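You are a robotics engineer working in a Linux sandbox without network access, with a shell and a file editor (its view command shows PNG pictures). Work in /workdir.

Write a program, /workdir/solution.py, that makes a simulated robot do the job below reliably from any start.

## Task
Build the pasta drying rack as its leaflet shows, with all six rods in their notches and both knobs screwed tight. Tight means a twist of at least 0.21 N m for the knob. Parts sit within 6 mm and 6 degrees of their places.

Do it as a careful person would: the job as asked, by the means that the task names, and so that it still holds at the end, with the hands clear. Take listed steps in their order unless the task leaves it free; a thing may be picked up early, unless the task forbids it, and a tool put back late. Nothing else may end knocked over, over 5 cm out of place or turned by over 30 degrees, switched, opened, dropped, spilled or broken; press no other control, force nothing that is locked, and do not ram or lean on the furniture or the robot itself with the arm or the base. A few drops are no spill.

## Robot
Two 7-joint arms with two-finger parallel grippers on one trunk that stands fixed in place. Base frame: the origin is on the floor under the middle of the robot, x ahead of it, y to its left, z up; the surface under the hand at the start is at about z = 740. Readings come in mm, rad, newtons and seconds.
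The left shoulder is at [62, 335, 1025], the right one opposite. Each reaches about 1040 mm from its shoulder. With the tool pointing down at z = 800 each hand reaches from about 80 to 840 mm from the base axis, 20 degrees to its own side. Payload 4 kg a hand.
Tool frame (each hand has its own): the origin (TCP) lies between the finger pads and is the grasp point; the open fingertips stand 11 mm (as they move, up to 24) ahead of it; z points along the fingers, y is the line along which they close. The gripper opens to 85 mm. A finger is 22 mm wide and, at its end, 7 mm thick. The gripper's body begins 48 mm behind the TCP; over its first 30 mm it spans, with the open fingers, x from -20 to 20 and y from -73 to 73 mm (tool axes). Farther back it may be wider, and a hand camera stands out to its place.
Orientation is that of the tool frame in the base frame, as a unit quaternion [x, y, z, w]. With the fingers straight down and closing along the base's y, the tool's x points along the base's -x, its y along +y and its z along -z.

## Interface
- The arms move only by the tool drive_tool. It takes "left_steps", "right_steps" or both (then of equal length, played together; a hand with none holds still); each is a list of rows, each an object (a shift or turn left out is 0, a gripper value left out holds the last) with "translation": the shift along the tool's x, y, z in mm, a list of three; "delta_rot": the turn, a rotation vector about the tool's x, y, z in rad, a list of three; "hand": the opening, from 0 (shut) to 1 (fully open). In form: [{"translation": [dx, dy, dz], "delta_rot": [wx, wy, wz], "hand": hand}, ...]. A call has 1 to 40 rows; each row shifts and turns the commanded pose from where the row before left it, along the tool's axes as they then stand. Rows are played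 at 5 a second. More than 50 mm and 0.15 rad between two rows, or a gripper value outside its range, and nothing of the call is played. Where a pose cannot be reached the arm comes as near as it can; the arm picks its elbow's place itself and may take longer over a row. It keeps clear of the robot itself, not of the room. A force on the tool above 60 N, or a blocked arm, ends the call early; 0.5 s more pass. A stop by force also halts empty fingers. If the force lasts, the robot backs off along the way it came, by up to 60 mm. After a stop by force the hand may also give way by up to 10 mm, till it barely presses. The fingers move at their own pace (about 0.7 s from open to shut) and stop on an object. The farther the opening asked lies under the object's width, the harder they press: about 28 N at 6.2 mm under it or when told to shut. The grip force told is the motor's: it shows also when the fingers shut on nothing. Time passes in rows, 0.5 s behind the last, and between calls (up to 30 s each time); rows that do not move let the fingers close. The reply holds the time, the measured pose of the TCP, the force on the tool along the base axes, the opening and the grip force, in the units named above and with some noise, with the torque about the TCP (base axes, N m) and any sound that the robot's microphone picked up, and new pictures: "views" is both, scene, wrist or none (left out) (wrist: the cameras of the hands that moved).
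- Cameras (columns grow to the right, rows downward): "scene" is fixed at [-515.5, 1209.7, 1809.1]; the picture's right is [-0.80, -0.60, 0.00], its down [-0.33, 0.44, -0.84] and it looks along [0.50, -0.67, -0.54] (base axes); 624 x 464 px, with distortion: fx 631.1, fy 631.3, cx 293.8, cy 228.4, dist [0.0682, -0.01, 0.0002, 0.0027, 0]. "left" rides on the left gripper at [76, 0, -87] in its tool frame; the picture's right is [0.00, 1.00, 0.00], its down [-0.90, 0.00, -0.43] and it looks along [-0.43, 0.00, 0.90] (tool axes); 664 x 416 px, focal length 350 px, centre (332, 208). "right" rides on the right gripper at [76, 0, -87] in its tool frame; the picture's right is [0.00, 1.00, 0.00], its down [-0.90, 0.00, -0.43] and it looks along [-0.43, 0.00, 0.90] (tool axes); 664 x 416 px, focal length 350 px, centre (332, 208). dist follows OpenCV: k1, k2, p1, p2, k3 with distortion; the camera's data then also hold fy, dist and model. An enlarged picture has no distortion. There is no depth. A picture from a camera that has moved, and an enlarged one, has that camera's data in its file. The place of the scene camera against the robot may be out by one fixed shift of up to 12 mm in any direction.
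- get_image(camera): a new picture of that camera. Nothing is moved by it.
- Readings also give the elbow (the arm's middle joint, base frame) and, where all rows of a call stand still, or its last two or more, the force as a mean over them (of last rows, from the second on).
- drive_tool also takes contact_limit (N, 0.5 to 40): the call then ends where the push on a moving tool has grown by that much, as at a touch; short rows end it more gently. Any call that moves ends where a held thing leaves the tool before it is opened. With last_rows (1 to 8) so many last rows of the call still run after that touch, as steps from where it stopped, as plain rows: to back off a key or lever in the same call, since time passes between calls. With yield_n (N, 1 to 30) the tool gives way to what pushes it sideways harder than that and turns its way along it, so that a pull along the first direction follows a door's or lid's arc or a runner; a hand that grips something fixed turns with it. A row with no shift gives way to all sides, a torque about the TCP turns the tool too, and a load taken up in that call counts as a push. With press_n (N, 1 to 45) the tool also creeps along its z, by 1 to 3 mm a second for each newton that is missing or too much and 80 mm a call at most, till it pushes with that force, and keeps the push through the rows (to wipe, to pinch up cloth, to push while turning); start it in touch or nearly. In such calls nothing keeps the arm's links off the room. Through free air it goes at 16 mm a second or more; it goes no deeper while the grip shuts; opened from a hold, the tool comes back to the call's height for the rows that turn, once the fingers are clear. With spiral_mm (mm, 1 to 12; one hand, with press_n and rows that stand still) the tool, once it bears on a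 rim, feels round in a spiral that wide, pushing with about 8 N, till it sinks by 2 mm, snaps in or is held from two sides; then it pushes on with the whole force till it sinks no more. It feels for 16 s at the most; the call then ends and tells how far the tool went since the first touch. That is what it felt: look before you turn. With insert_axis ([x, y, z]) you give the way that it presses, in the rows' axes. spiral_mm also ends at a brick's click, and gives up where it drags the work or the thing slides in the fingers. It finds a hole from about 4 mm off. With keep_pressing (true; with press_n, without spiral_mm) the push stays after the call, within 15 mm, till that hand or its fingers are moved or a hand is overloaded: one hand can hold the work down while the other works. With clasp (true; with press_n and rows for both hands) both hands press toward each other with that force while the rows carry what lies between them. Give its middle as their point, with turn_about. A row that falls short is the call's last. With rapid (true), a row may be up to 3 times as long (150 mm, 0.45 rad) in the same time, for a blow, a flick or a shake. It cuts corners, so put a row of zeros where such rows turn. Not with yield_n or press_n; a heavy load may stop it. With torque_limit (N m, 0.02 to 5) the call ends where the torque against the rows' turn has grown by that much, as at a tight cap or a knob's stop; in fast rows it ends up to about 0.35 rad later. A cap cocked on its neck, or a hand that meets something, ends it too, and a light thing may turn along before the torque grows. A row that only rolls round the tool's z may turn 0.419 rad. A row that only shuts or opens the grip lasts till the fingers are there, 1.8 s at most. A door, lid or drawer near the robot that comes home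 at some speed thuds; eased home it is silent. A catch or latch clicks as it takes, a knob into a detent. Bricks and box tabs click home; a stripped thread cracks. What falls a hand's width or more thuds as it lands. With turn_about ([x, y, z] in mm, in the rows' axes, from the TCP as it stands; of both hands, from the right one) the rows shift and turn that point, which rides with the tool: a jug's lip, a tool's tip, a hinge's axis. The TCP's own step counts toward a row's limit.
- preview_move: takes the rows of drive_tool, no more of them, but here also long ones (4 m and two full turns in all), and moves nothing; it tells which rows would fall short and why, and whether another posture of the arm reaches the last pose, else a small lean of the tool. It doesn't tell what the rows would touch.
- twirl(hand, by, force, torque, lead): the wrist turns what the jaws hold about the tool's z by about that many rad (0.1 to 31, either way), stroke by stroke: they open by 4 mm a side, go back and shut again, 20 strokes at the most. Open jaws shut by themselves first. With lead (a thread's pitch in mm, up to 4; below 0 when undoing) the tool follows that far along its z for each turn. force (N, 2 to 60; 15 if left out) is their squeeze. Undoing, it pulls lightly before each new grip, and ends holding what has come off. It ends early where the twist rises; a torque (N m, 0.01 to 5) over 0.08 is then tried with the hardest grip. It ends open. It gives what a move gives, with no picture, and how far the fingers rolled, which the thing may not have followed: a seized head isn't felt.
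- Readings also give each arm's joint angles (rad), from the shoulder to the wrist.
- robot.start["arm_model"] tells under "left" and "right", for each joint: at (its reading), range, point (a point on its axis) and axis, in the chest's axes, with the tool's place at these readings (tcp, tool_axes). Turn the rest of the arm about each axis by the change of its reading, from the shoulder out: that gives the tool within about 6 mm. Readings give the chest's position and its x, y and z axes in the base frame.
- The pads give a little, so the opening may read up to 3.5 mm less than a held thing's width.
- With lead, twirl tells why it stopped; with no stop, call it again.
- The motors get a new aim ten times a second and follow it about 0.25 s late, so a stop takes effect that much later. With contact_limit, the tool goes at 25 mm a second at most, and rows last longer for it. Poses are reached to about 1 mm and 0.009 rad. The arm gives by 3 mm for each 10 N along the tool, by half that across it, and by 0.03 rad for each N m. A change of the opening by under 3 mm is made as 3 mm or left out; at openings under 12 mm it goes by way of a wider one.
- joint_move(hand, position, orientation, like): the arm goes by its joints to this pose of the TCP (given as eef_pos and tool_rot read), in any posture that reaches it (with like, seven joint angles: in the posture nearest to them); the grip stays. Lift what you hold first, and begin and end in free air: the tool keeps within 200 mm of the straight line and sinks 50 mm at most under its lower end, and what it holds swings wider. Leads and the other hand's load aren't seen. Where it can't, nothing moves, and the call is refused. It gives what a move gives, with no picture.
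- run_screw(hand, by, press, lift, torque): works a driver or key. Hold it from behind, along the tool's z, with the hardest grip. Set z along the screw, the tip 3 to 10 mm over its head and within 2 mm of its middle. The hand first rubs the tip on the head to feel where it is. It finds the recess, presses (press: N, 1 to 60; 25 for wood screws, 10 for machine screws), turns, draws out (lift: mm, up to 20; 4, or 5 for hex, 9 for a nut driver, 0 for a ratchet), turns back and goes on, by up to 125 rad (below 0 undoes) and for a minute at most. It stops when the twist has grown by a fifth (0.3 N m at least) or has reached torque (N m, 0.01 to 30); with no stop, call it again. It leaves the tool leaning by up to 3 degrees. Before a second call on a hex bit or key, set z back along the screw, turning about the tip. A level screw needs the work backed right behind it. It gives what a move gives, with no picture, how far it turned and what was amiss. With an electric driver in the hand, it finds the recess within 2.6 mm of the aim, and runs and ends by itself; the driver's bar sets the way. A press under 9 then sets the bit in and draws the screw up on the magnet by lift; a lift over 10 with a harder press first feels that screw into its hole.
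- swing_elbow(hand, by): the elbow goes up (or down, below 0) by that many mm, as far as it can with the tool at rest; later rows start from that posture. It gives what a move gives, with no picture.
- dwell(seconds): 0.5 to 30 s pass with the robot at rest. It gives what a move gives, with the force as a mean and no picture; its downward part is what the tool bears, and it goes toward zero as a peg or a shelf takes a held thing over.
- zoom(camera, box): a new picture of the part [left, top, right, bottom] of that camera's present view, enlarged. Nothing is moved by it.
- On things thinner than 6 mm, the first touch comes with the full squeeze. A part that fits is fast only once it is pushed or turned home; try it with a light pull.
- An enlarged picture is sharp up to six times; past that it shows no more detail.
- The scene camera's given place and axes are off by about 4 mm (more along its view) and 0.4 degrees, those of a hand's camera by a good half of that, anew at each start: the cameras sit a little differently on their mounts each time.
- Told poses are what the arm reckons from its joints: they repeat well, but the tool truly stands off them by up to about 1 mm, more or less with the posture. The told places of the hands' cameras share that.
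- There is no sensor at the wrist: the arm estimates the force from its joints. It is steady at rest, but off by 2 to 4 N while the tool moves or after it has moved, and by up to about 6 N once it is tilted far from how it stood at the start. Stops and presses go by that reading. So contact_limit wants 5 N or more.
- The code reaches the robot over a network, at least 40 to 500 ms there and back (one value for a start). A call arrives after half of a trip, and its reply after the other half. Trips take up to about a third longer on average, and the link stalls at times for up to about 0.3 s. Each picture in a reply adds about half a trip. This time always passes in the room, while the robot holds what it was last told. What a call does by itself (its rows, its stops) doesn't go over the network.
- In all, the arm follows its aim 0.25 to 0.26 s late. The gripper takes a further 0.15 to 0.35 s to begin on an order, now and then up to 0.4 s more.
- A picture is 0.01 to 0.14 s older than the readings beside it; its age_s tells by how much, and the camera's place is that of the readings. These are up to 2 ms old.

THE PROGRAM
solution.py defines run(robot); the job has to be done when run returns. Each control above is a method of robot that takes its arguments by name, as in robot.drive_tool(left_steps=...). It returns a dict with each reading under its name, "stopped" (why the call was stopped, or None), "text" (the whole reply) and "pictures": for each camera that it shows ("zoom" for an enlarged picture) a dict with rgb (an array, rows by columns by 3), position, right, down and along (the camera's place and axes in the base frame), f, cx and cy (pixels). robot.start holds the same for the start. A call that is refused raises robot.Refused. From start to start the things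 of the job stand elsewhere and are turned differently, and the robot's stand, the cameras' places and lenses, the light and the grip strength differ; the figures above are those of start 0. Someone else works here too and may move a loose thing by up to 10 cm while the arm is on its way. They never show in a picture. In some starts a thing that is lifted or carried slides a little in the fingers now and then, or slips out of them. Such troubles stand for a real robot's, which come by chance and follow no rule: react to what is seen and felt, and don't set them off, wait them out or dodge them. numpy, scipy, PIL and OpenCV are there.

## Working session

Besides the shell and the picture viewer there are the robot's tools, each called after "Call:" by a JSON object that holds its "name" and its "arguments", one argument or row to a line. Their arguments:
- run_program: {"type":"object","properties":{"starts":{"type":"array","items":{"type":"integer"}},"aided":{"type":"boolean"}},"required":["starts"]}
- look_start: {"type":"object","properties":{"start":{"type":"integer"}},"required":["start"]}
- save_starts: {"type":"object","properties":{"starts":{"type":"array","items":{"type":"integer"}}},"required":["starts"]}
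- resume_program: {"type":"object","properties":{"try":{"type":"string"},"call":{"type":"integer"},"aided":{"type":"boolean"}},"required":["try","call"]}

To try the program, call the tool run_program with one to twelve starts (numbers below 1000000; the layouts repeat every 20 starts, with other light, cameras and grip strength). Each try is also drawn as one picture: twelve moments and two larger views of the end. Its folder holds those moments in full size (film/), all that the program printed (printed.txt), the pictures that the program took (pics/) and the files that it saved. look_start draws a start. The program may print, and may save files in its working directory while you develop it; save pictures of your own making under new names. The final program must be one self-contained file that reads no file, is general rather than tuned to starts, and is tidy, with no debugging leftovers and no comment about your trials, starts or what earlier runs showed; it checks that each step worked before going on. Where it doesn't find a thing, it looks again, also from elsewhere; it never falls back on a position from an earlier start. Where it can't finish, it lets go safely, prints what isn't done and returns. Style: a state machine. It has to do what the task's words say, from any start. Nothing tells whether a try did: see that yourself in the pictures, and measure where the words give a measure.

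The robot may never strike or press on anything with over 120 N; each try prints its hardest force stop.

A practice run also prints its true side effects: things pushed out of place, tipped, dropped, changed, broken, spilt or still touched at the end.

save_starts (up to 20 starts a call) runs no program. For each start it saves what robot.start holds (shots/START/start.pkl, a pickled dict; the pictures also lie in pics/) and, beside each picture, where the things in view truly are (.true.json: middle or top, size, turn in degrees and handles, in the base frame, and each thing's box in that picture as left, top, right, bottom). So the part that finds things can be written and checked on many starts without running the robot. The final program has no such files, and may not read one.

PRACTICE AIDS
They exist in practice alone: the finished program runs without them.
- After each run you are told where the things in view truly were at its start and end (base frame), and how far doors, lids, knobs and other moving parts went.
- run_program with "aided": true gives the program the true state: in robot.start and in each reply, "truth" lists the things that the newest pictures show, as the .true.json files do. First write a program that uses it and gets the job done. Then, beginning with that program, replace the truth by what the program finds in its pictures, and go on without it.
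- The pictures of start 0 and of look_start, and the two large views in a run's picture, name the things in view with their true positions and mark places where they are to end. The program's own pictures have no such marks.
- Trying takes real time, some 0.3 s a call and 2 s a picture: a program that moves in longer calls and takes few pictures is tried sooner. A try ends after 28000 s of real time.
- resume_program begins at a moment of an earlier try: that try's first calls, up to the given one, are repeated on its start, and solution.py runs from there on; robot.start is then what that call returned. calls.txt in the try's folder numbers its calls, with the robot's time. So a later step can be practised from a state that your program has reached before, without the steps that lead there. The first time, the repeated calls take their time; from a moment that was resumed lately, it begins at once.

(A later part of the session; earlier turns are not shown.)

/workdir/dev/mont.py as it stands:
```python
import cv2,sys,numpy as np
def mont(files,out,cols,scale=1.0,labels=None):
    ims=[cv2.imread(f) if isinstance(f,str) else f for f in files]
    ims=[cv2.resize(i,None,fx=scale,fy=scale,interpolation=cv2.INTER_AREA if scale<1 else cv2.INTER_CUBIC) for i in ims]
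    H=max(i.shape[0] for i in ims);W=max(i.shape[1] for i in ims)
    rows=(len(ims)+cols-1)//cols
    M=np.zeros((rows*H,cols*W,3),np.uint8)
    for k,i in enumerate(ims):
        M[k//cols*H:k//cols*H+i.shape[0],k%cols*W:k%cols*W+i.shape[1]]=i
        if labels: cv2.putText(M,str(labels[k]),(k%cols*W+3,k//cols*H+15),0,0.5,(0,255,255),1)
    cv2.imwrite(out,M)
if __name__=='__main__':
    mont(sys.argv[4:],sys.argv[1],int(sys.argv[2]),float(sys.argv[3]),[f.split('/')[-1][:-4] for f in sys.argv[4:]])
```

```bash
cd /workdir; cat > dev/lib0.py <<'E'
import numpy as np, cv2, pickle, time
from scipy.spatial.transform import Rotation as Rot
def Rz(a): return Rot.from_euler('z',a,degrees=True).as_matrix()
def Ry(a): return Rot.from_euler('y',a,degrees=True).as_matrix()
def Rx(a): return Rot.from_euler('x',a,degrees=True).as_matrix()
DOWN=np.diag([-1.,1.,-1.])
class Bot:
    def __init__(s,robot):
        s.r=robot; s.last=robot.start; s.n=0
    def pose(s,h):
        return np.array(s.last[h+'_eef_pos'],float),Rot.from_quat(s.last[h+'_tool_rot']).as_matrix()
    def rows(s,h,p,R,hand=None,step=45,ang=0.14,start=None):
        p0,R0=start or s.pose(h)
        rv=Rot.from_matrix(R0.T@R).as_rotvec()
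        n=int(max(1,np.ceil(np.linalg.norm(p-p0)/step),np.ceil(np.linalg.norm(rv)/ang)))
        rows=[];Rk=R0
        for k in range(n):
            r={'translation':(Rk.T@(p-p0)/n).tolist(),'delta_rot':(rv/n).tolist()}
            if hand is not None: r['hand']=hand
            rows.append(r);Rk=Rk@Rot.from_rotvec(rv/n).as_matrix()
        return rows
    def move(s,h,p,R,hand=None,step=45,ang=0.14,**kw):
        p=np.array(p,float)
        rows=s.rows(h,p,R,hand,step,ang)
        for i in range(0,len(rows),40):
            s.last=s.r.drive_tool(**{h+'_steps':rows[i:i+40]},**kw)
            if s.last['stopped']: break
        q,Q=s.pose(h)
        print(h,'move',np.round(p),'err',np.round(q-p,1),np.round(Rot.from_matrix(Q.T@R).as_rotvec(),3),'stop',s.last['stopped'],'t',s.last['clock'],'q',s.last[h+'_joint angles'],'F',s.last[h+'_contact_force'])
        return s.last
    def snap(s,cam,name,box=None):
        r=s.r.get_image(camera=cam) if box is None else s.r.zoom(camera=cam,box=box)
        p=r['pictures'][cam if box is None else 'zoom']
        return r
E
cat dev/lib0.py > solution.py; cat >> solution.py <<'E'
def run(robot):
    b=Bot(robot)
    print(robot.start['truth'])
    # leaflet at 738,164,873
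    R=Rz(180)@DOWN
    r=b.move('left',[420,160,1050],Rz(90)@DOWN)
    r=b.move('left',[420,160,1050],Rz(179)@DOWN)
    r=b.move('left',[450,160,960],Ry(-75)@Rz(179)@DOWN)
    r=b.snap('left','a'); print(r['text']); print(r.keys())
    r=b.snap('left','a',[166,40,498,248]); print(r['text']); print({k:v for k,v in r['pictures']['zoom'].items() if k!='rgb'}, r['pictures']['zoom']['rgb'].shape)
    for x in (150,270,390):
        for y in (60,150):
            b.snap('left','a',[x,y,x+140,y+100])
E
```

```text
(no output)
```

Call:
{"name": "run_program", "arguments": {
  "starts": [1],
  "aided": true
}}

```text
start 1: the program ran to its end; ended at 12 s after 11 calls; force stops 0; side effects: none; picture: runs/003_start1/film.png
truly, at the start (base frame, mm): rack base middle [417.0, 122.0, 767.0], turned -88.0 degrees; post middle [446.0, 355.0, 764.0], turned 90.0 degrees; notched arm middle [449.0, 485.0, 761.0], turned -90.0 degrees; keeper strip middle [493.0, -178.0, 763.0], turned -175.0 degrees; post middle [446.0, 417.0, 764.0], turned 90.0 degrees; notched arm middle [449.0, 549.0, 761.0], turned -90.0 degrees; keeper strip middle [538.0, -174.0, 763.0], turned -175.0 degrees; rod middle [265.0, -196.0, 764.0], turned -85.0 degrees; rod middle [301.0, -193.0, 764.0], turned -85.0 degrees; rod middle [338.0, -190.0, 764.0], turned -85.0 degrees; rod middle [375.0, -187.0, 764.0], turned -85.0 degrees; rod middle [412.0, -184.0, 764.0], turned -85.0 degrees; rod middle [449.0, -181.0, 764.0], turned -85.0 degrees; knob middle [243.0, 527.0, 755.0], turned -12.0 degrees; knob middle [259.0, 409.0, 760.0], turned 91.0 degrees; pasta rack leaflet middle [738.0, 164.0, 873.0], turned -89.0 degrees
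truly, at the end (base frame, mm): rack base middle [417.0, 122.0, 767.0], turned -88.0 degrees; post middle [446.0, 355.0, 764.0], turned 90.0 degrees; notched arm middle [449.0, 485.0, 761.0], turned -90.0 degrees; keeper strip middle [493.0, -178.0, 763.0], turned -175.0 degrees; post middle [446.0, 417.0, 764.0], turned 90.0 degrees; notched arm middle [449.0, 549.0, 761.0], turned -90.0 degrees; keeper strip middle [538.0, -174.0, 763.0], turned -175.0 degrees; rod middle [265.0, -196.0, 764.0], turned -85.0 degrees; rod middle [301.0, -193.0, 764.0], turned -85.0 degrees; rod middle [338.0, -190.0, 764.0], turned -85.0 degrees; rod middle [375.0, -187.0, 764.0], turned -85.0 degrees; rod middle [412.0, -184.0, 764.0], turned -85.0 degrees; rod middle [449.0, -181.0, 764.0], turned -85.0 degrees; knob middle [243.0, 527.0, 755.0], turned -12.0 degrees; knob middle [259.0, 409.0, 760.0], turned 91.0 degrees; rod board middle [405.0, -185.0, 753.0], turned -85.0 degrees
 {'name': 'post', 'centre': [446.0, 417.0, 764.0], 'size': [18.0, 28.0, 224.0], 'yaw': 90.0, 'tilt': 90, 'foot_top_z': [750.0, 778.0]}, {'name': 'notched arm', 'centre': [449.0, 549.0, 761.0], 'size': [26.0, 224.0, 22.0], 'yaw': -90.0, 'tilt': 0, 'foot_top_z': [750.0, 772.0]}, {'name': 'keeper strip', 'centre': [538.0, -174.0, 763.0], 'size': [26.0, 224.0, 10.0], 'yaw': -175.0, 'tilt': 0, 'foot_top_z': [758.0, 768.0]}, {'name': 'rod', 'centre': [265.0, -196.0, 764.0], 'size': [236.0, 12.0, 12.0], 'yaw': -85.0, 'tilt': 11, 'foot_top_z': [757.0, 771.0]}, {'name': 'rod', 'centre': [301.0, -193.0, 764.0], 'size': [236.0, 12.0, 12.0], 'yaw': -85.0, 'tilt': 11, 'foot_top_z': [757.0, 771.0]}, {'name': 'rod', 'centre': [338.0, -190.0, 764.0], 'size': [236.0, 12.0, 12.0], 'yaw': -85.0, 'tilt': 11, 'foot_top_z':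 [757.0, 771.0]}, {'name': 'rod', 'centre': [375.0, -187.0, 764.0], 'size': [236.0, 12.0, 12.0], 'yaw': -85.0, 'tilt': 11, 'foot_top_z': [757.0, 771.0]}, {'name': 'rod', 'centre': [412.0, -184.0, 764.0], 'size': [236.0, 12.0, 12.0], 'yaw': -85.0, 'tilt': 11, 'foot_top_z': [757.0, 771.0]}, {'name': 'rod', 'centre': [449.0, -181.0, 764.0], 'size': [236.0, 12.0, 12.0], 'yaw': -85.0, 'tilt': 11, 'foot_top_z': [757.0, 771.0]}, {'name': 'knob', 'centre': [243.0, 527.0, 755.0], 'size': [32.0, 32.0, 20.0], 'yaw': -12.0, 'tilt': 36, 'foot_top_z': [736.0, 775.0]}, {'name': 'knob', 'centre': [259.0, 409.0, 760.0], 'size': [32.0, 32.0, 20.0], 'yaw': 91.0, 'tilt': 0, 'foot_top_z': [750.0, 770.0]}, {'name': 'pasta rack leaflet', 'centre': [738.0, 164.0, 873.0], 'size': [420.0, 193.0, 265.0], 'yaw': -89.0, 'tilt': 0, 'foot_top_z': [740.0, 1005.0]}]
left move [ 420.  160. 1050.] err [-0.2  0.1 -0.4] [-0.001 -0.004  0.   ] stop None t 3.0 q [0.239, 0.234, -0.251, 1.588, 0.058, 1.325, 1.072] F [0.7, 0.8, -0.9]
left move [ 420.  160. 1050.] err [ 0.2  0.3 -0.5] [-0.004  0.004 -0.003] stop None t 6.1 q [0.412, 0.227, -0.035, 1.588, 0.01, 1.332, -0.429] F [0.4, 1.4, -0.1]
left move [450. 160. 960.] err [-6.  -0.4 20.3] [0.002 0.287 0.002] stop None t 9.8 q [0.49, 0.281, -0.559, 2.527, 1.881, 1.002, -2.651] F [1.9, 2.5, -0.7]
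taken
dict_keys(['stopped', 'text', 'taken', 'truth', 'pictures'])
2.00 times; it has an f, cx and cy of its own
{'position': array([ 408.8,  158.7, 1090.2]), 'right': array([-0.0061, -0.9999, -0.0142]), 'down': array([-0.8371,  0.0129, -0.547 ]), 'along': array([ 0.5471,  0.0086, -0.8371]), 'f': 699.9, 'cx': 332.0, 'cy': 336.0, 'age_s': 0.104} (416, 664, 3)
```

```bash
cd /workdir; ls -R runs/003_start1 | head -60; cat runs/003_start1/calls.txt; cat runs/003_start1/pics/*zoom.json | head -c 1500; python3 dev/mont.py dev/m1.png 3 1 runs/003_start1/pics/00[4-9]*.png runs/003_start1/pics/01*.png
```

```text
runs/003_start1:
calls.txt
film
film.png
pics
printed.txt
solution.py

runs/003_start1/film:
00_0s.png
01_0s.png
02_6s.png
03_6s.png
04_6s.png
05_6s.png
06_11s.png
07_11s.png
08_11s.png
09_11s.png
10_12s.png
11_12s.png

runs/003_start1/pics:
000_left.json
000_left.png
000_right.json
000_right.png
000_scene.json
000_scene.png
005_left.json
005_left.png
006_zoom.json
006_zoom.png
007_zoom.json
007_zoom.png
008_zoom.json
008_zoom.png
009_zoom.json
009_zoom.png
010_zoom.json
010_zoom.png
012_zoom.json
012_zoom.png
013_zoom.json
013_zoom.png
1 3.0 s drive_tool
2 6.1 s drive_tool
3 9.8 s drive_tool
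4 10.0 s get_image
5 10.2 s zoom
6 10.5 s zoom
7 10.7 s zoom
8 10.9 s zoom
9 11.1 s zoom
10 11.3 s zoom
11 11.5 s zoom
{"position": [408.8, 158.7, 1090.2], "right": [-0.0061, -0.9999, -0.0142], "down": [-0.8371, 0.0129, -0.547], "along": [0.5471, 0.0086, -0.8371], "f": 699.9, "cx": 332.0, "cy": 336.0, "age_s": 0.104}{"position": [408.8, 158.7, 1090.3], "right": [-0.0061, -0.9999, -0.0142], "down": [-0.837, 0.0129, -0.5471], "along": [0.5472, 0.0086, -0.837], "f": 1455.7, "cx": 797.9, "cy": 615.7, "age_s": 0.079}{"position": [408.8, 158.7, 1090.3], "right": [-0.006, -0.9999, -0.0141], "down": [-0.837, 0.0128, -0.5472], "along": [0.5473, 0.0086, -0.8369], "f": 1455.7, "cx": 797.9, "cy": 241.3, "age_s": 0.093}{"position": [408.8, 158.7, 1090.4], "right": [-0.006, -0.9999, -0.014], "down": [-0.8369, 0.0128, -0.5473], "along": [0.5474, 0.0085, -0.8369], "f": 1455.7, "cx": 298.7, "cy": 615.7, "age_s": 0.094}{"position": [408.8, 158.7, 1090.4], "right": [-0.006, -0.9999, -0.014], "down": [-0.8369, 0.0128, -0.5473], "along": [0.5474, 0.0085, -0.8369], "f": 1455.7, "cx": 298.7, "cy": 241.3, "age_s": 0.108}{"position": [408.8, 158.7, 1090.4], "right": [-0.006, -0.9999, -0.014], "down": [-0.8369, 0.0128, -0.5473], "along": [0.5474, 0.0085, -0.8369], "f": 1455.7, "cx": -200.5, "cy": 615.7, "age_s": 0.075}{"position": [408.8, 158.7, 1090.4], "right": [-0.006, -0.9999, -0.014], "down": [-0.8369, 0.0128, -0.5473], "along": [0.5474, 0.0085, -0.8369], "f": 1455.7, "cx": -200.5, "cy": 241.3, "age_s": 0.099}
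```

View /workdir/dev/m1.png

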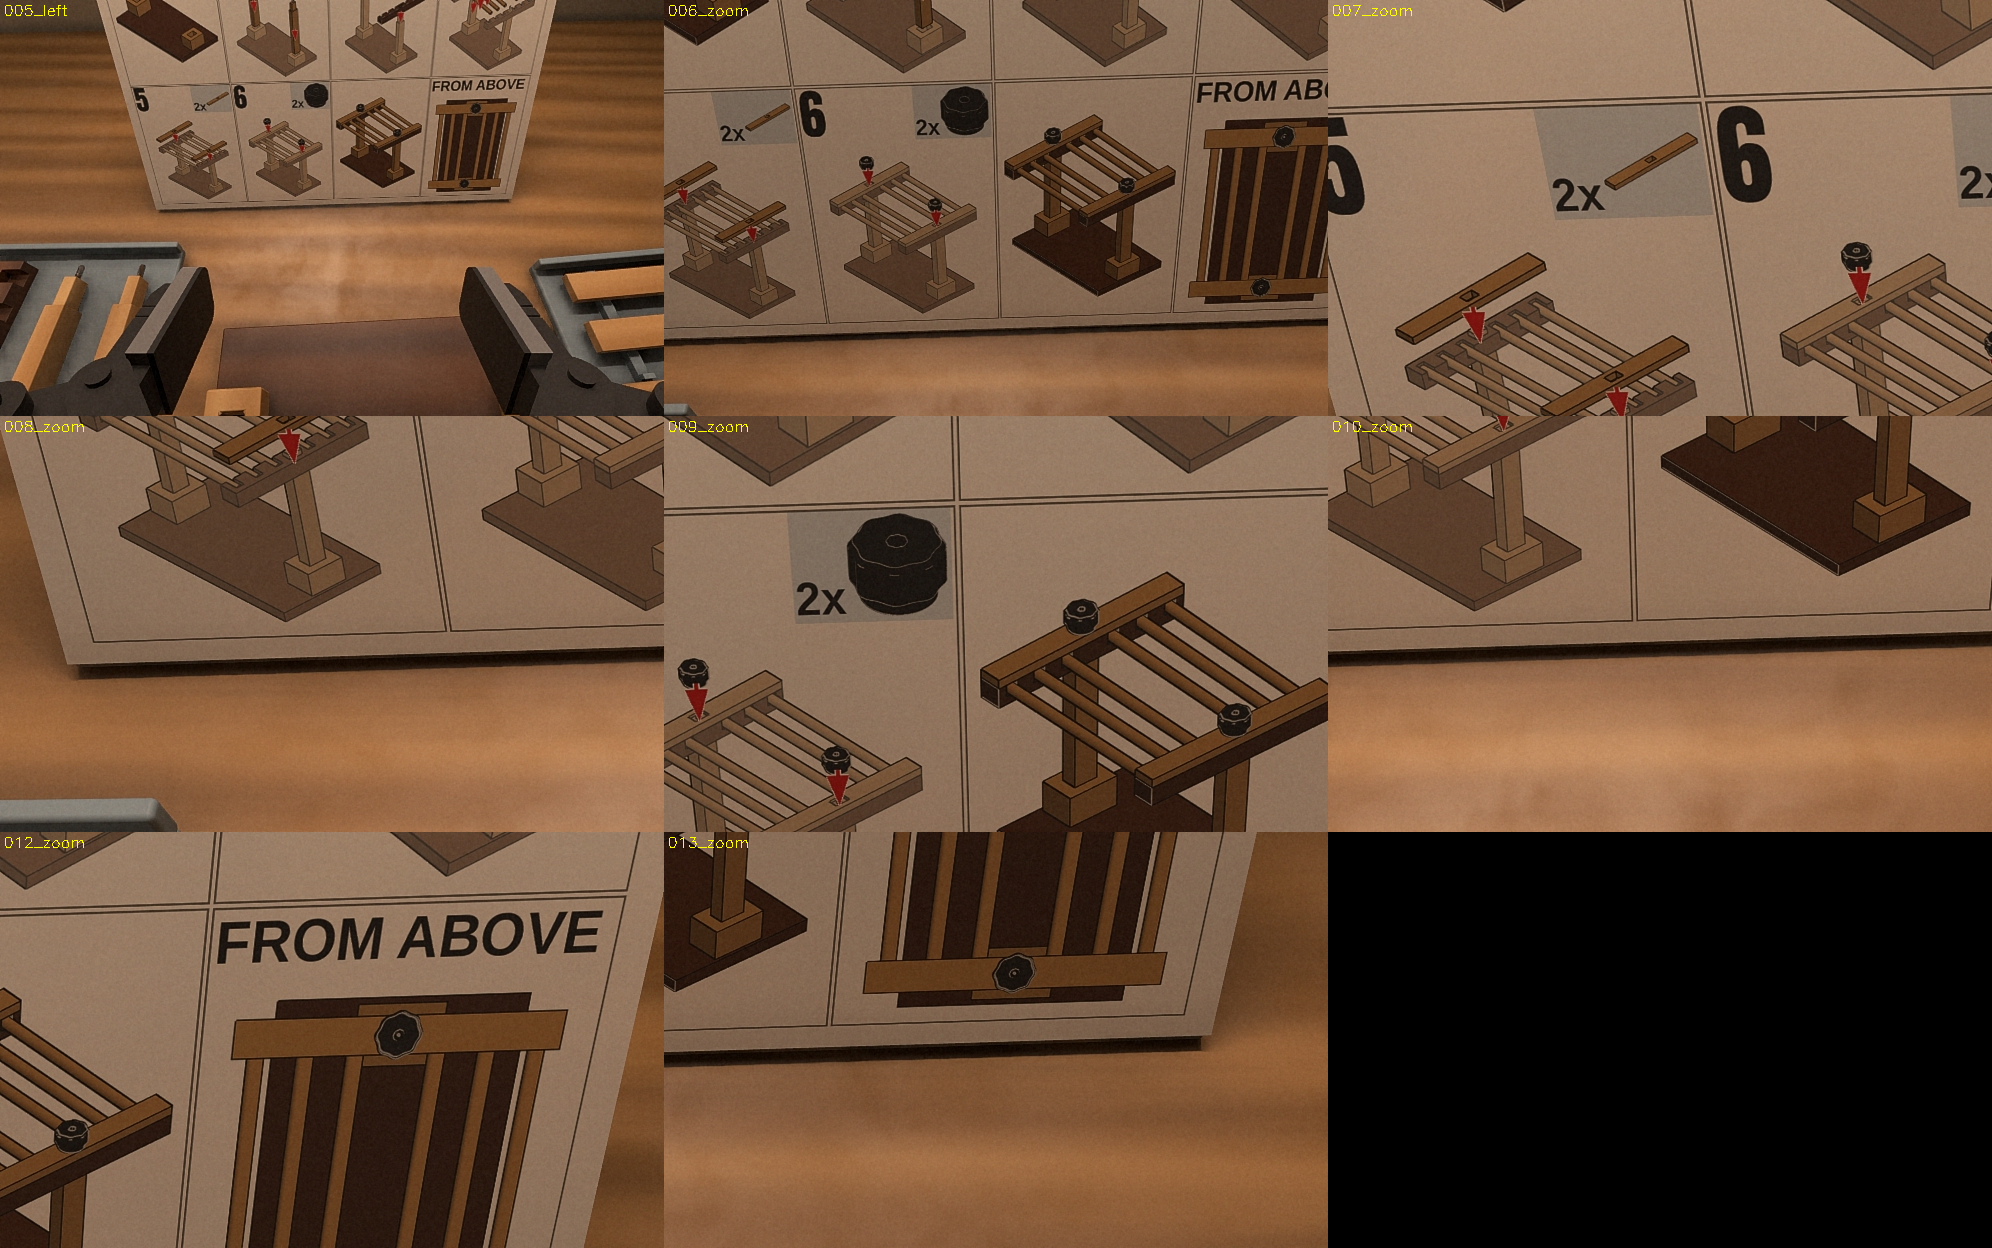

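```bash
cd /workdir; cat >> dev/lib0.py <<'E'
CAMP=np.array([76.,0,-87])
def look_pose(target,dist,yaw,pitch=0.):
    """tool pose with camera axis through target; yaw 0: tool as DOWN; pitch: camera axis lean from vertical (deg, toward +x of yaw frame)"""
    R=Rz(yaw)@Ry(25.55-pitch)@DOWN
    along=R@np.array([-0.4313,0,0.9022])
    c=np.array(target,float)-dist*along
    return c-R@CAMP,R
E
cat dev/lib0.py > solution.py; cat >> solution.py <<'E'
def run(robot):
    b=Bot(robot)
    def Z(cam,s=2,cx=332,cy=170):
        b.snap(cam,'',[cx-332/s,cy-208/s,cx+332/s,cy+208/s])
    b.move('left',[500,160,1100],Rz(179)@DOWN)
    b.move('left',[520,160,1060],Ry(-68)@Rz(179)@DOWN)
    b.snap('left','')
    Z('left',1.4,332,150)
    b.move('left',[450,160,1050],Rz(179)@DOWN)
    b.move('left',[450,160,1050],Rz(90)@DOWN)
    for tgt,d,yaw,pitch in [([420,225,794],200,0,0),([420,225,794],200,0,30),([520,386,778],200,0,0),([520,386,778],200,90,30),([449,517,772],250,90,0),([449,517,772],250,90,30),([259,409,770],200,90,0),([243,527,760],200,90,0),([243,527,760],200,90,40)]:
        p,R=look_pose(tgt,d,yaw,pitch)
        b.move('left',p,R)
        b.snap('left','')
        Z('left',2.5,332,208)
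    b.move('left',[400,450,1050],Rz(90)@DOWN)
    for tgt,d,yaw,pitch in [([515,-176,768],220,0,0),([400,-176,768],250,0,30)]:
        p,R=look_pose(tgt,d,yaw,pitch)
        b.move('right',p,R)
        b.snap('right','')
        Z('right',2.5,332,208)
E
```

```text
(no output)
```

Call:
{"name": "run_program", "arguments": {
  "starts": [1]
}}

```text
start 1: the program ran to its end; ended at 46 s after 40 calls; force stops 0; side effects: none; picture: runs/004_start1/film.png
truly, at the start (base frame, mm): rack base middle [417.0, 122.0, 767.0], turned -88.0 degrees; post middle [446.0, 355.0, 764.0], turned 90.0 degrees; notched arm middle [449.0, 485.0, 761.0], turned -90.0 degrees; keeper strip middle [493.0, -178.0, 763.0], turned -175.0 degrees; post middle [446.0, 417.0, 764.0], turned 90.0 degrees; notched arm middle [449.0, 549.0, 761.0], turned -90.0 degrees; keeper strip middle [538.0, -174.0, 763.0], turned -175.0 degrees; rod middle [265.0, -196.0, 764.0], turned -85.0 degrees; rod middle [301.0, -193.0, 764.0], turned -85.0 degrees; rod middle [338.0, -190.0, 764.0], turned -85.0 degrees; rod middle [375.0, -187.0, 764.0], turned -85.0 degrees; rod middle [412.0, -184.0, 764.0], turned -85.0 degrees; rod middle [449.0, -181.0, 764.0], turned -85.0 degrees; knob middle [243.0, 527.0, 755.0], turned -12.0 degrees; knob middle [259.0, 409.0, 760.0], turned 91.0 degrees; pasta rack leaflet middle [738.0, 164.0, 873.0], turned -89.0 degrees
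truly, at the end (base frame, mm): rack base middle [417.0, 122.0, 767.0], turned -88.0 degrees; post middle [446.0, 355.0, 764.0], turned 90.0 degrees; notched arm middle [449.0, 485.0, 761.0], turned -90.0 degrees; keeper strip middle [493.0, -178.0, 763.0], turned -175.0 degrees; post middle [446.0, 417.0, 764.0], turned 90.0 degrees; notched arm middle [449.0, 549.0, 761.0], turned -90.0 degrees; keeper strip middle [538.0, -174.0, 763.0], turned -175.0 degrees; rod middle [265.0, -196.0, 764.0], turned -85.0 degrees; rod middle [301.0, -193.0, 764.0], turned -85.0 degrees; rod middle [338.0, -190.0, 764.0], turned -85.0 degrees; rod middle [375.0, -187.0, 764.0], turned -85.0 degrees; rod middle [412.0, -184.0, 764.0], turned -85.0 degrees; rod middle [449.0, -181.0, 764.0], turned -85.0 degrees; knob middle [243.0, 527.0, 755.0], turned -12.0 degrees; knob middle [259.0, 409.0, 760.0], turned 91.0 degrees; rod board middle [405.0, -185.0, 753.0], turned -85.0 degrees
    -0.003] stop None t 5.2 q [0.436, 0.38, 0.112, 1.211, -0.042, 1.55, -0.312] F [0.8, 2.2, -1.8]
left move [ 520.  160. 1060.] err [ 0.2 -0.5  0.2] [ 0.002  0.005 -0.   ] stop None t 8.9 q [0.805, 0.164, 0.04, 2.391, 2.068, 0.81, -2.576] F [2.3, 2.8, -1.1]
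left move [ 450.  160. 1050.] err [ 0.1 -0.4 -0.5] [-0.    -0.006  0.001] stop None t 12.8 q [0.494, 0.281, 0.113, 1.515, -0.03, 1.342, -0.363] F [2.0, -0.3, -1.1]
left move [ 450.  160. 1050.] err [-0.2 -0.1 -0.2] [0.001 0.004 0.003] stop None t 15.9 q [0.293, 0.295, -0.161, 1.497, 0.052, 1.354, 1.11] F [0.7, -0.1, -0.1]
left move [451. 225. 883.] err [ 0.1  0.  -0.2] [-0.01   0.    -0.002] stop None t 18.9 q [-0.079, 0.777, -0.476, 1.45, 0.175, 1.407, 2.73] F [0.4, 0.0, -1.8]
left move [403. 225. 886.] err [-0.5 -0.5 -0.4] [ 0.008  0.    -0.   ] stop None t 20.8 q [-0.065, 0.346, -0.489, 2.089, 0.307, 0.698, 2.515] F [0.0, 0.8, -0.9]
left move [551. 386. 867.] err [1.5 0.2 0.5] [-0.004  0.    -0.001] stop None t 22.9 q [-0.253, 0.977, -0.382, 1.03, 0.293, 1.632, 3.051] F [-0.4, 1.2, 0.1]
left move [520. 369. 870.] err [-0.7  0.1 -0.6] [-0.003 -0.004 -0.004] stop None t 26.5 q [-0.026, 0.552, 0.017, 1.728, 0.084, 0.859, 1.56] F [0.9, -0.2, -0.4]
left move [449. 548. 911.] err [-0.5 -0.6  1.1] [-0.001  0.005 -0.003] stop None t 28.5 q [-0.815, 0.661, -0.136, 1.473, -0.26, 1.309, 2.375] F [2.3, -0.3, 0.0]
left move [449. 475. 908.] err [0.9 0.5 0.3] [0.006 0.002 0.007] stop None t 30.3 q [-0.272, 0.4, 0.038, 1.845, 0.082, 0.881, 1.82] F [0.1, 0.5, -2.1]
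left move [259. 440. 859.] err [ 0.1  0.5 -0.3] [-0.006 -0.005 -0.001] stop None t 32.4 q [-0.963, 0.401, -0.086, 2.239, -0.33, 0.88, 2.71] F [2.6, 0.4, -1.0]
left move [243. 558. 849.] err [-0.2  0.4  0.6] [ 0.01   0.001 -0.004] stop None t 34.1 q [-1.086, 0.553, 0.019, 1.958, -0.227, 1.049, 2.836] F [1.7, 0.0, 0.4]
left move [243. 494. 848.] err [0.3 0.1 0.3] [-0.     0.005  0.009] stop None t 39.2 q [-1.276, 0.375, -1.038, 2.527, 1.093, 0.649, 0.874] F [-0.1, 1.1, -0.4]
left move [ 400.  450. 1050.] err [-0.9 -0.9 -0.3] [ 0.     0.003 -0.001] stop None t 41.5 q [-1.321, 0.44, -1.408, 1.677, 0.442, 1.405, 1.424] F [0.0, 0.1, -1.3]
right move [ 546. -176.  877.] err [-0.2  0.2 -0.2] [-0.001 -0.006  0.004] stop None t 43.1 q [-0.021, 1.072, -0.73, 0.946, 0.408, 1.702, 2.59] F [1.2, -0.6, -0.5]
right move [ 358. -176.  904.] err [-0.3  0.8 -0.9] [-0.004  0.006 -0.01 ] stop None t 45.4 q [-0.178, 0.344, -0.871, 2.121, 0.457, 0.78, 2.154] F [1.4, 1.2, 0.3]
```

```bash
cd /workdir; ls runs/004_start1/pics/*.png | tr '\n' ' '; python3 dev/mont.py dev/m1.png 3 1 $(ls runs/004_start1/pics/*zoom.png)
```

```text
runs/004_start1/pics/000_left.png runs/004_start1/pics/000_right.png runs/004_start1/pics/000_scene.png runs/004_start1/pics/004_left.png runs/004_start1/pics/005_zoom.png runs/004_start1/pics/011_left.png runs/004_start1/pics/012_zoom.png runs/004_start1/pics/014_left.png runs/004_start1/pics/015_zoom.png runs/004_start1/pics/017_left.png runs/004_start1/pics/018_zoom.png runs/004_start1/pics/021_left.png runs/004_start1/pics/022_zoom.png runs/004_start1/pics/024_left.png runs/004_start1/pics/025_zoom.png runs/004_start1/pics/027_left.png runs/004_start1/pics/028_zoom.png runs/004_start1/pics/031_left.png runs/004_start1/pics/032_zoom.png runs/004_start1/pics/034_left.png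 runs/004_start1/pics/035_zoom.png runs/004_start1/pics/038_left.png runs/004_start1/pics/039_zoom.png runs/004_start1/pics/042_right.png runs/004_start1/pics/043_zoom.png runs/004_start1/pics/046_right.png runs/004_start1/pics/047_zoom.png 
```

View /workdir/dev/m1.png

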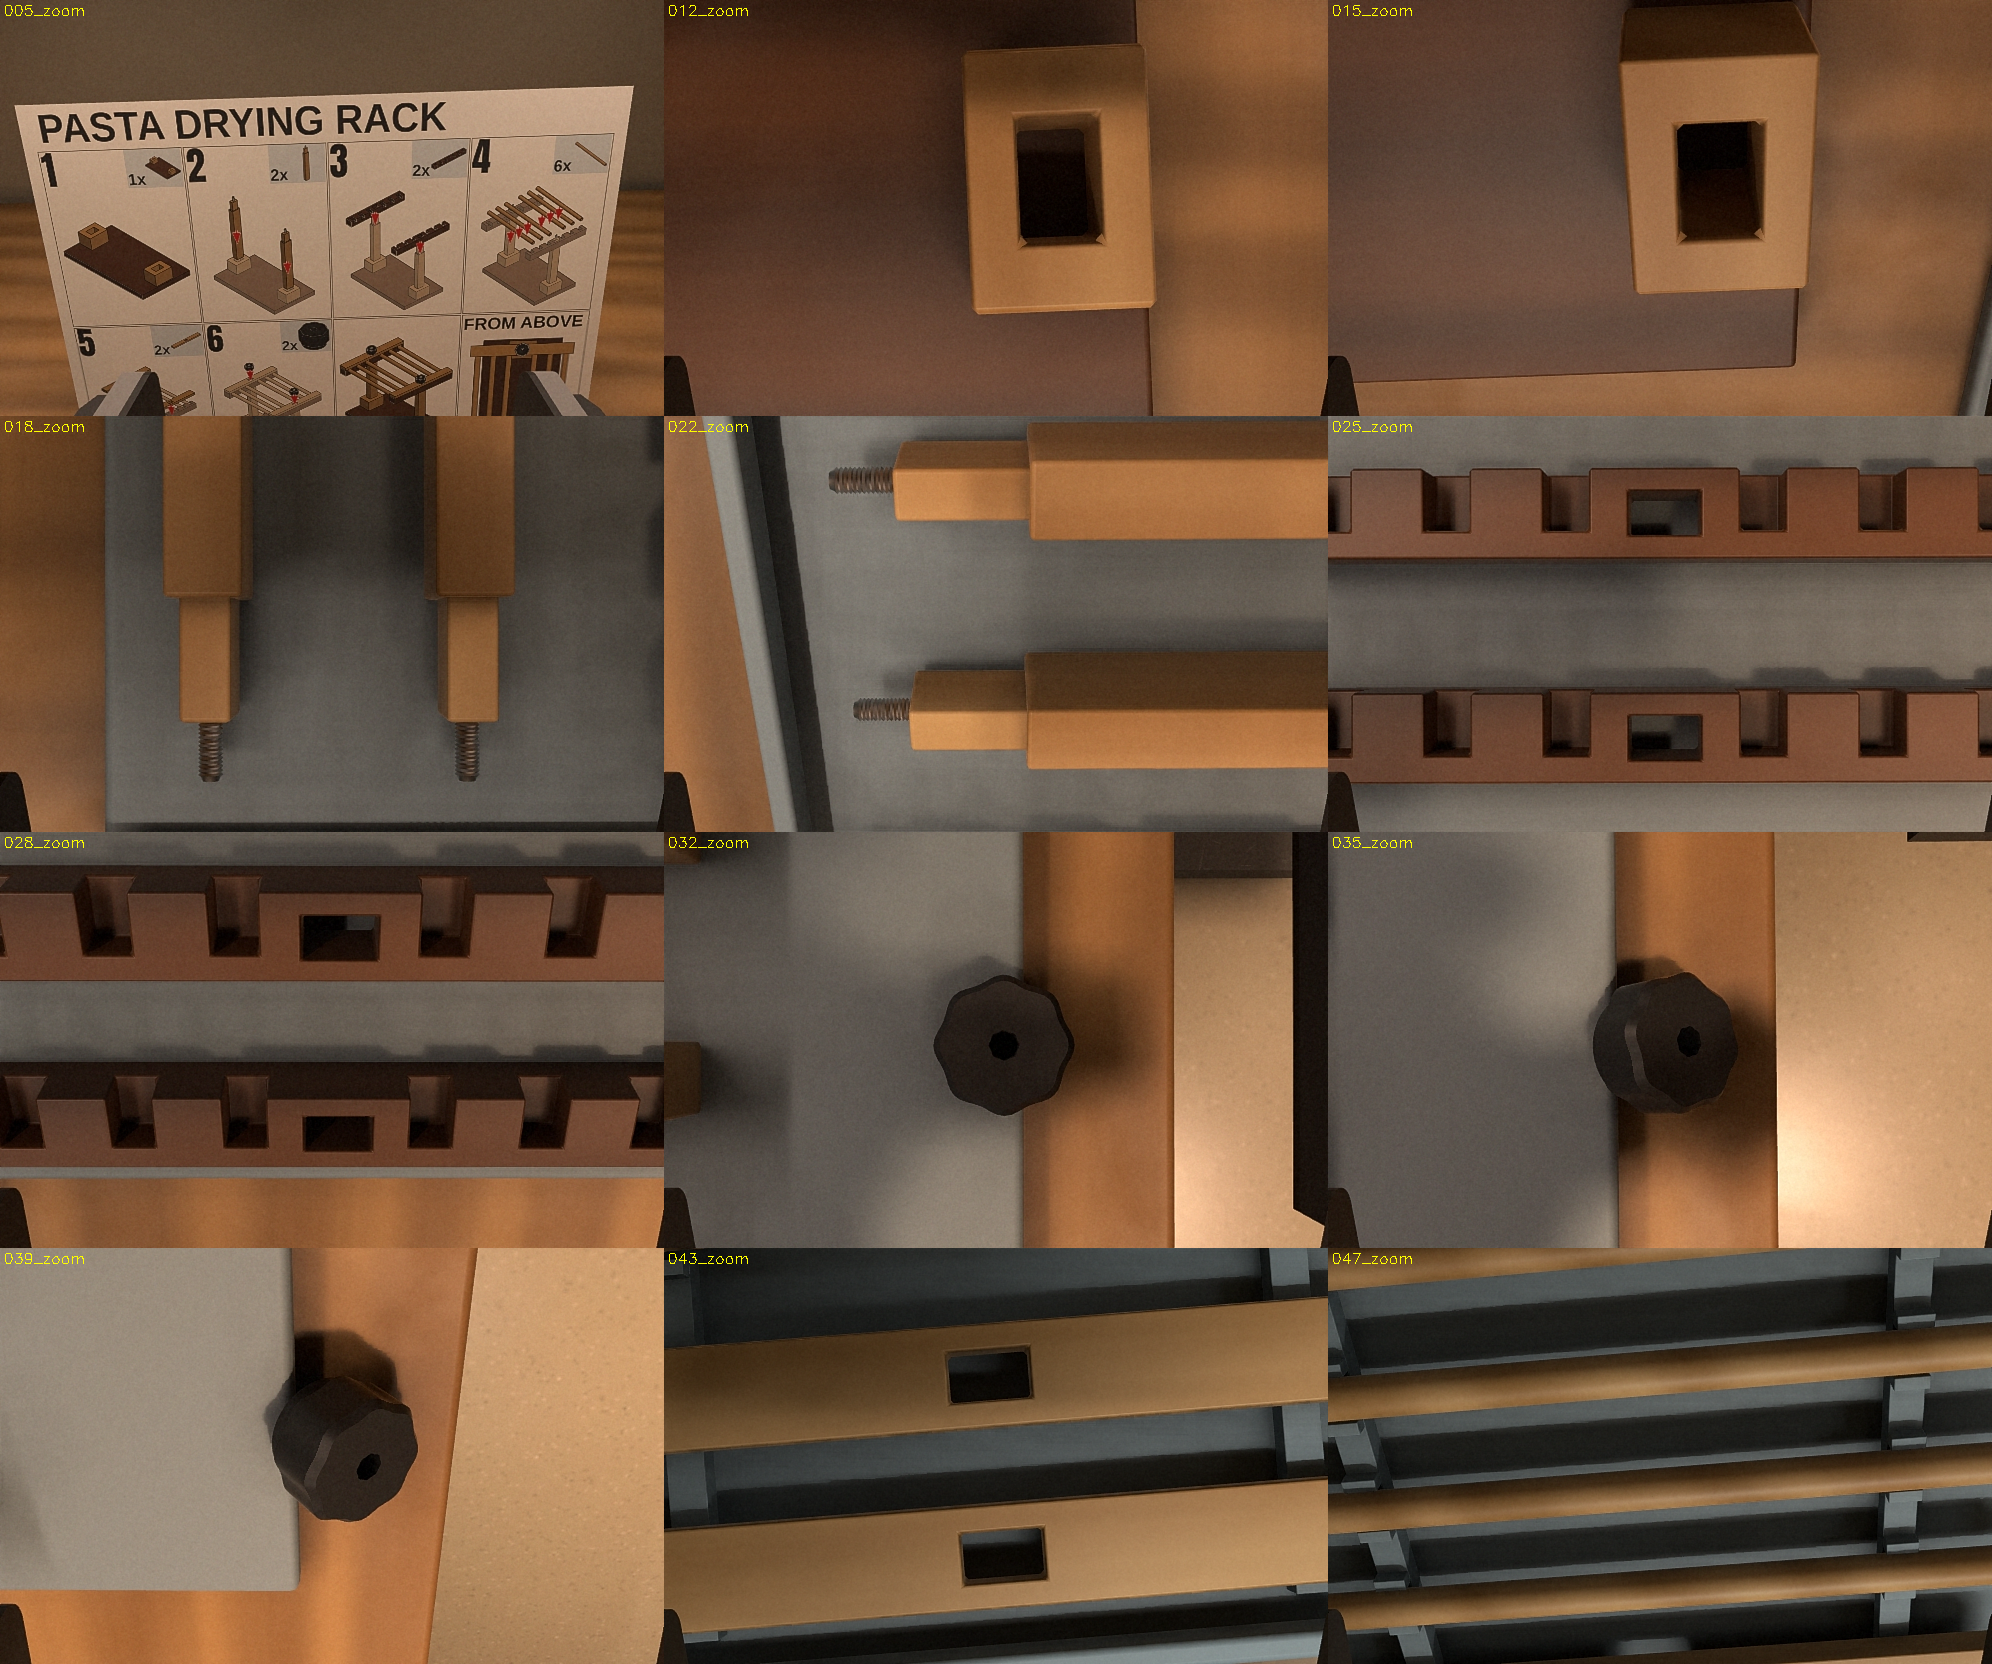

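```bash
cd /workdir; cat > dev/geo.py <<'E'
import numpy as np, cv2, json
def load(path):
    d=json.load(open(path[:-4]+'.json'))
    for k in ('position','right','down','along'): d[k]=np.array(d[k])
    d['rgb']=cv2.imread(path)[:,:,::-1].copy()
    return d
def proj(c,P):
    P=np.asarray(P,float)-c['position']
    z=P@c['along']
    return np.stack([c['cx']+c['f']*(P@c['right'])/z,c['cy']+c['f']*(P@c['down'])/z],-1)
def ray(c,uv):
    uv=np.asarray(uv,float)
    return c['along']+((uv[...,0:1]-c['cx'])*c['right']+(uv[...,1:2]-c['cy'])*c['down'])/c['f']
def onz(c,uv,z):
    r=ray(c,uv); return c['position']+r*((z-c['position'][2])/r[...,2:3])
def rect(c,o,yaw,z,w,h,s=10,grid=True):
    a=np.radians(yaw); ex=np.array([np.cos(a),np.sin(a),0]); ey=np.array([np.sin(a),-np.cos(a),0])
    u,v=np.meshgrid((np.arange(int(w*s))-w*s/2)/s,(np.arange(int(h*s))-h*s/2)/s)
    P=np.array([o[0],o[1],z])+u[...,None]*ex+v[...,None]*ey
    uv=proj(c,P).astype(np.float32)-0.5
    im=cv2.remap(c['rgb'][:,:,::-1].copy(),uv[...,0],uv[...,1],cv2.INTER_CUBIC)
    im=np.clip((im/255.)**0.7*255,0,255).astype(np.uint8)
    if grid:
        for x in range(-int(w/2)//5*5,int(w/2)+1,5):
            X=int(x*s+w*s/2); cv2.line(im,(X,0),(X,10 if x%10 else 20),(0,255,0),1)
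            if x%10==0: cv2.putText(im,str(x),(X+2,30),0,0.4,(0,255,0),1)
    return im
E
python3 - <<'E'
import sys; sys.path.insert(0,'dev')
from geo import *
np.set_printoptions(precision=1,suppress=True)
L=lambda n:load(f'runs/004_start1/pics/{n}.png')
c=L('012_zoom'); o=np.array([664,0])
p=onz(c,np.array([[964,51],[1143,45],[1155,303],[975,311],[1013,111],[1099,108],[1105,245],[1018,248]])-o,794); print('socket',p, [np.linalg.norm(p[i]-p[j]) for i,j in((0,1),(1,2),(4,5),(5,6))])
c=L('018_zoom'); o=np.array([0,416])
print('post top',onz(c,np.array([[163,597],[241,597]])-o,778))
print('tenon',[onz(c,np.array([[180,600],[180,721],[231,721]])-o,z) for z in (772,773,774)])
print('stud',onz(c,np.array([[199,725],[222,725],[210,781]])-o,764))
c=L('022_zoom'); o=np.array([664,416])
print('tenon2',[onz(c,np.array([[911,712],[912,749]])-o,z) for z in (772,773,774)], onz(c,np.array([[1028,711],[1029,768]])-o,778), onz(c,np.array([[853,710]])-o,764))
c=L('025_zoom'); o=np.array([1328,416])
print('arm',onz(c,np.array([[1352,470],[1423,470],[1471,470],[1542,470],[1591,470],[1739,470],[1787,470],[1858,470],[1906,470],[1978,470],[1740,531],[1740,558],[1626,489],[1702,536]])-o,772))
c=L('043_zoom'); o=np.array([664,1248])
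p=onz(c,np.array([[945,1350],[1031,1345],[1035,1400],[949,1406],[948,1353],[1027,1349],[1030,1396]])-o,768);print('keeper',p,[np.linalg.norm(p[i]-p[j]) for i,j in((0,1),(1,2),(4,5),(5,6))])
ims=[rect(L('012_zoom'),(413,226),92,794,60,70),rect(L('025_zoom'),(449,485),0,772,70,40),rect(L('043_zoom'),(493,-178),95,768,60,40),rect(L('032_zoom'),(259,409),0,770,50,50),rect(L('024_left'),(449,485),0,772,240,40,s=3),rect(L('028_zoom'),(449,485),0,772,70,50)]
from mont import mont
mont(ims,'dev/m1.png',3)
E
```

```text
socket [[384.4 217.2 794. ]
 [383.1 258.  794. ]
 [441.9 260.8 794. ]
 [443.8 219.8 794. ]
 [398.1 228.4 794. ]
 [397.5 248.  794. ]
 [428.7 249.4 794. ]
 [429.4 229.6 794. ]] [np.float64(40.85111632169218), np.float64(58.89980345746872), np.float64(19.629184332981357), np.float64(31.28630111083669)]
post top [[515.  347.9 778. ]
 [515.  365.8 778. ]]
tenon [array([[515.5, 350.8, 772. ],
       [544. , 350.8, 772. ],
       [544. , 362.8, 772. ]]), array([[515.5, 350.9, 773. ],
       [543.9, 350.9, 773. ],
       [543.9, 362.9, 773. ]]), array([[515.6, 351.1, 774. ],
       [543.8, 351.1, 774. ],
       [543.8, 363. , 774. ]])]
stud [[545.9 354.  764. ]
 [545.9 359.6 764. ]
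 [559.6 356.7 764. ]]
tenon2 [array([[541.1, 414.6, 772. ],
       [541.4, 426.2, 772. ]]), array([[540.9, 413.9, 773. ],
       [541.3, 425.4, 773. ]]), array([[540.8, 413.2, 774. ],
       [541.2, 424.6, 774. ]])] [[512.  410.2 778. ]
 [511.6 427.7 778. ]] [[557.2 419.6 764. ]]
arm [[536.6 474.  772. ]
 [516.2 474.1 772. ]
 [502.5 474.1 772. ]
 [482.1 474.1 772. ]
 [468.1 474.2 772. ]
 [425.7 474.2 772. ]
 [412.  474.3 772. ]
 [391.6 474.3 772. ]
 [377.9 474.3 772. ]
 [357.3 474.4 772. ]
 [425.4 491.7 772. ]
 [425.4 499.4 772. ]
 [458.1 479.6 772. ]
 [436.3 493.1 772. ]]
keeper [[ 488.2 -189.1  768. ]
 [ 486.9 -167.6  768. ]
 [ 500.6 -166.5  768. ]
 [ 502.2 -188.   768. ]
 [ 489.  -188.3  768. ]
 [ 487.9 -168.6  768. ]
 [ 499.6 -167.8  768. ]] [np.float64(21.561057665097042), np.float64(13.804435439736624), np.float64(19.797833152778622), np.float64(11.789358746514392)]
```

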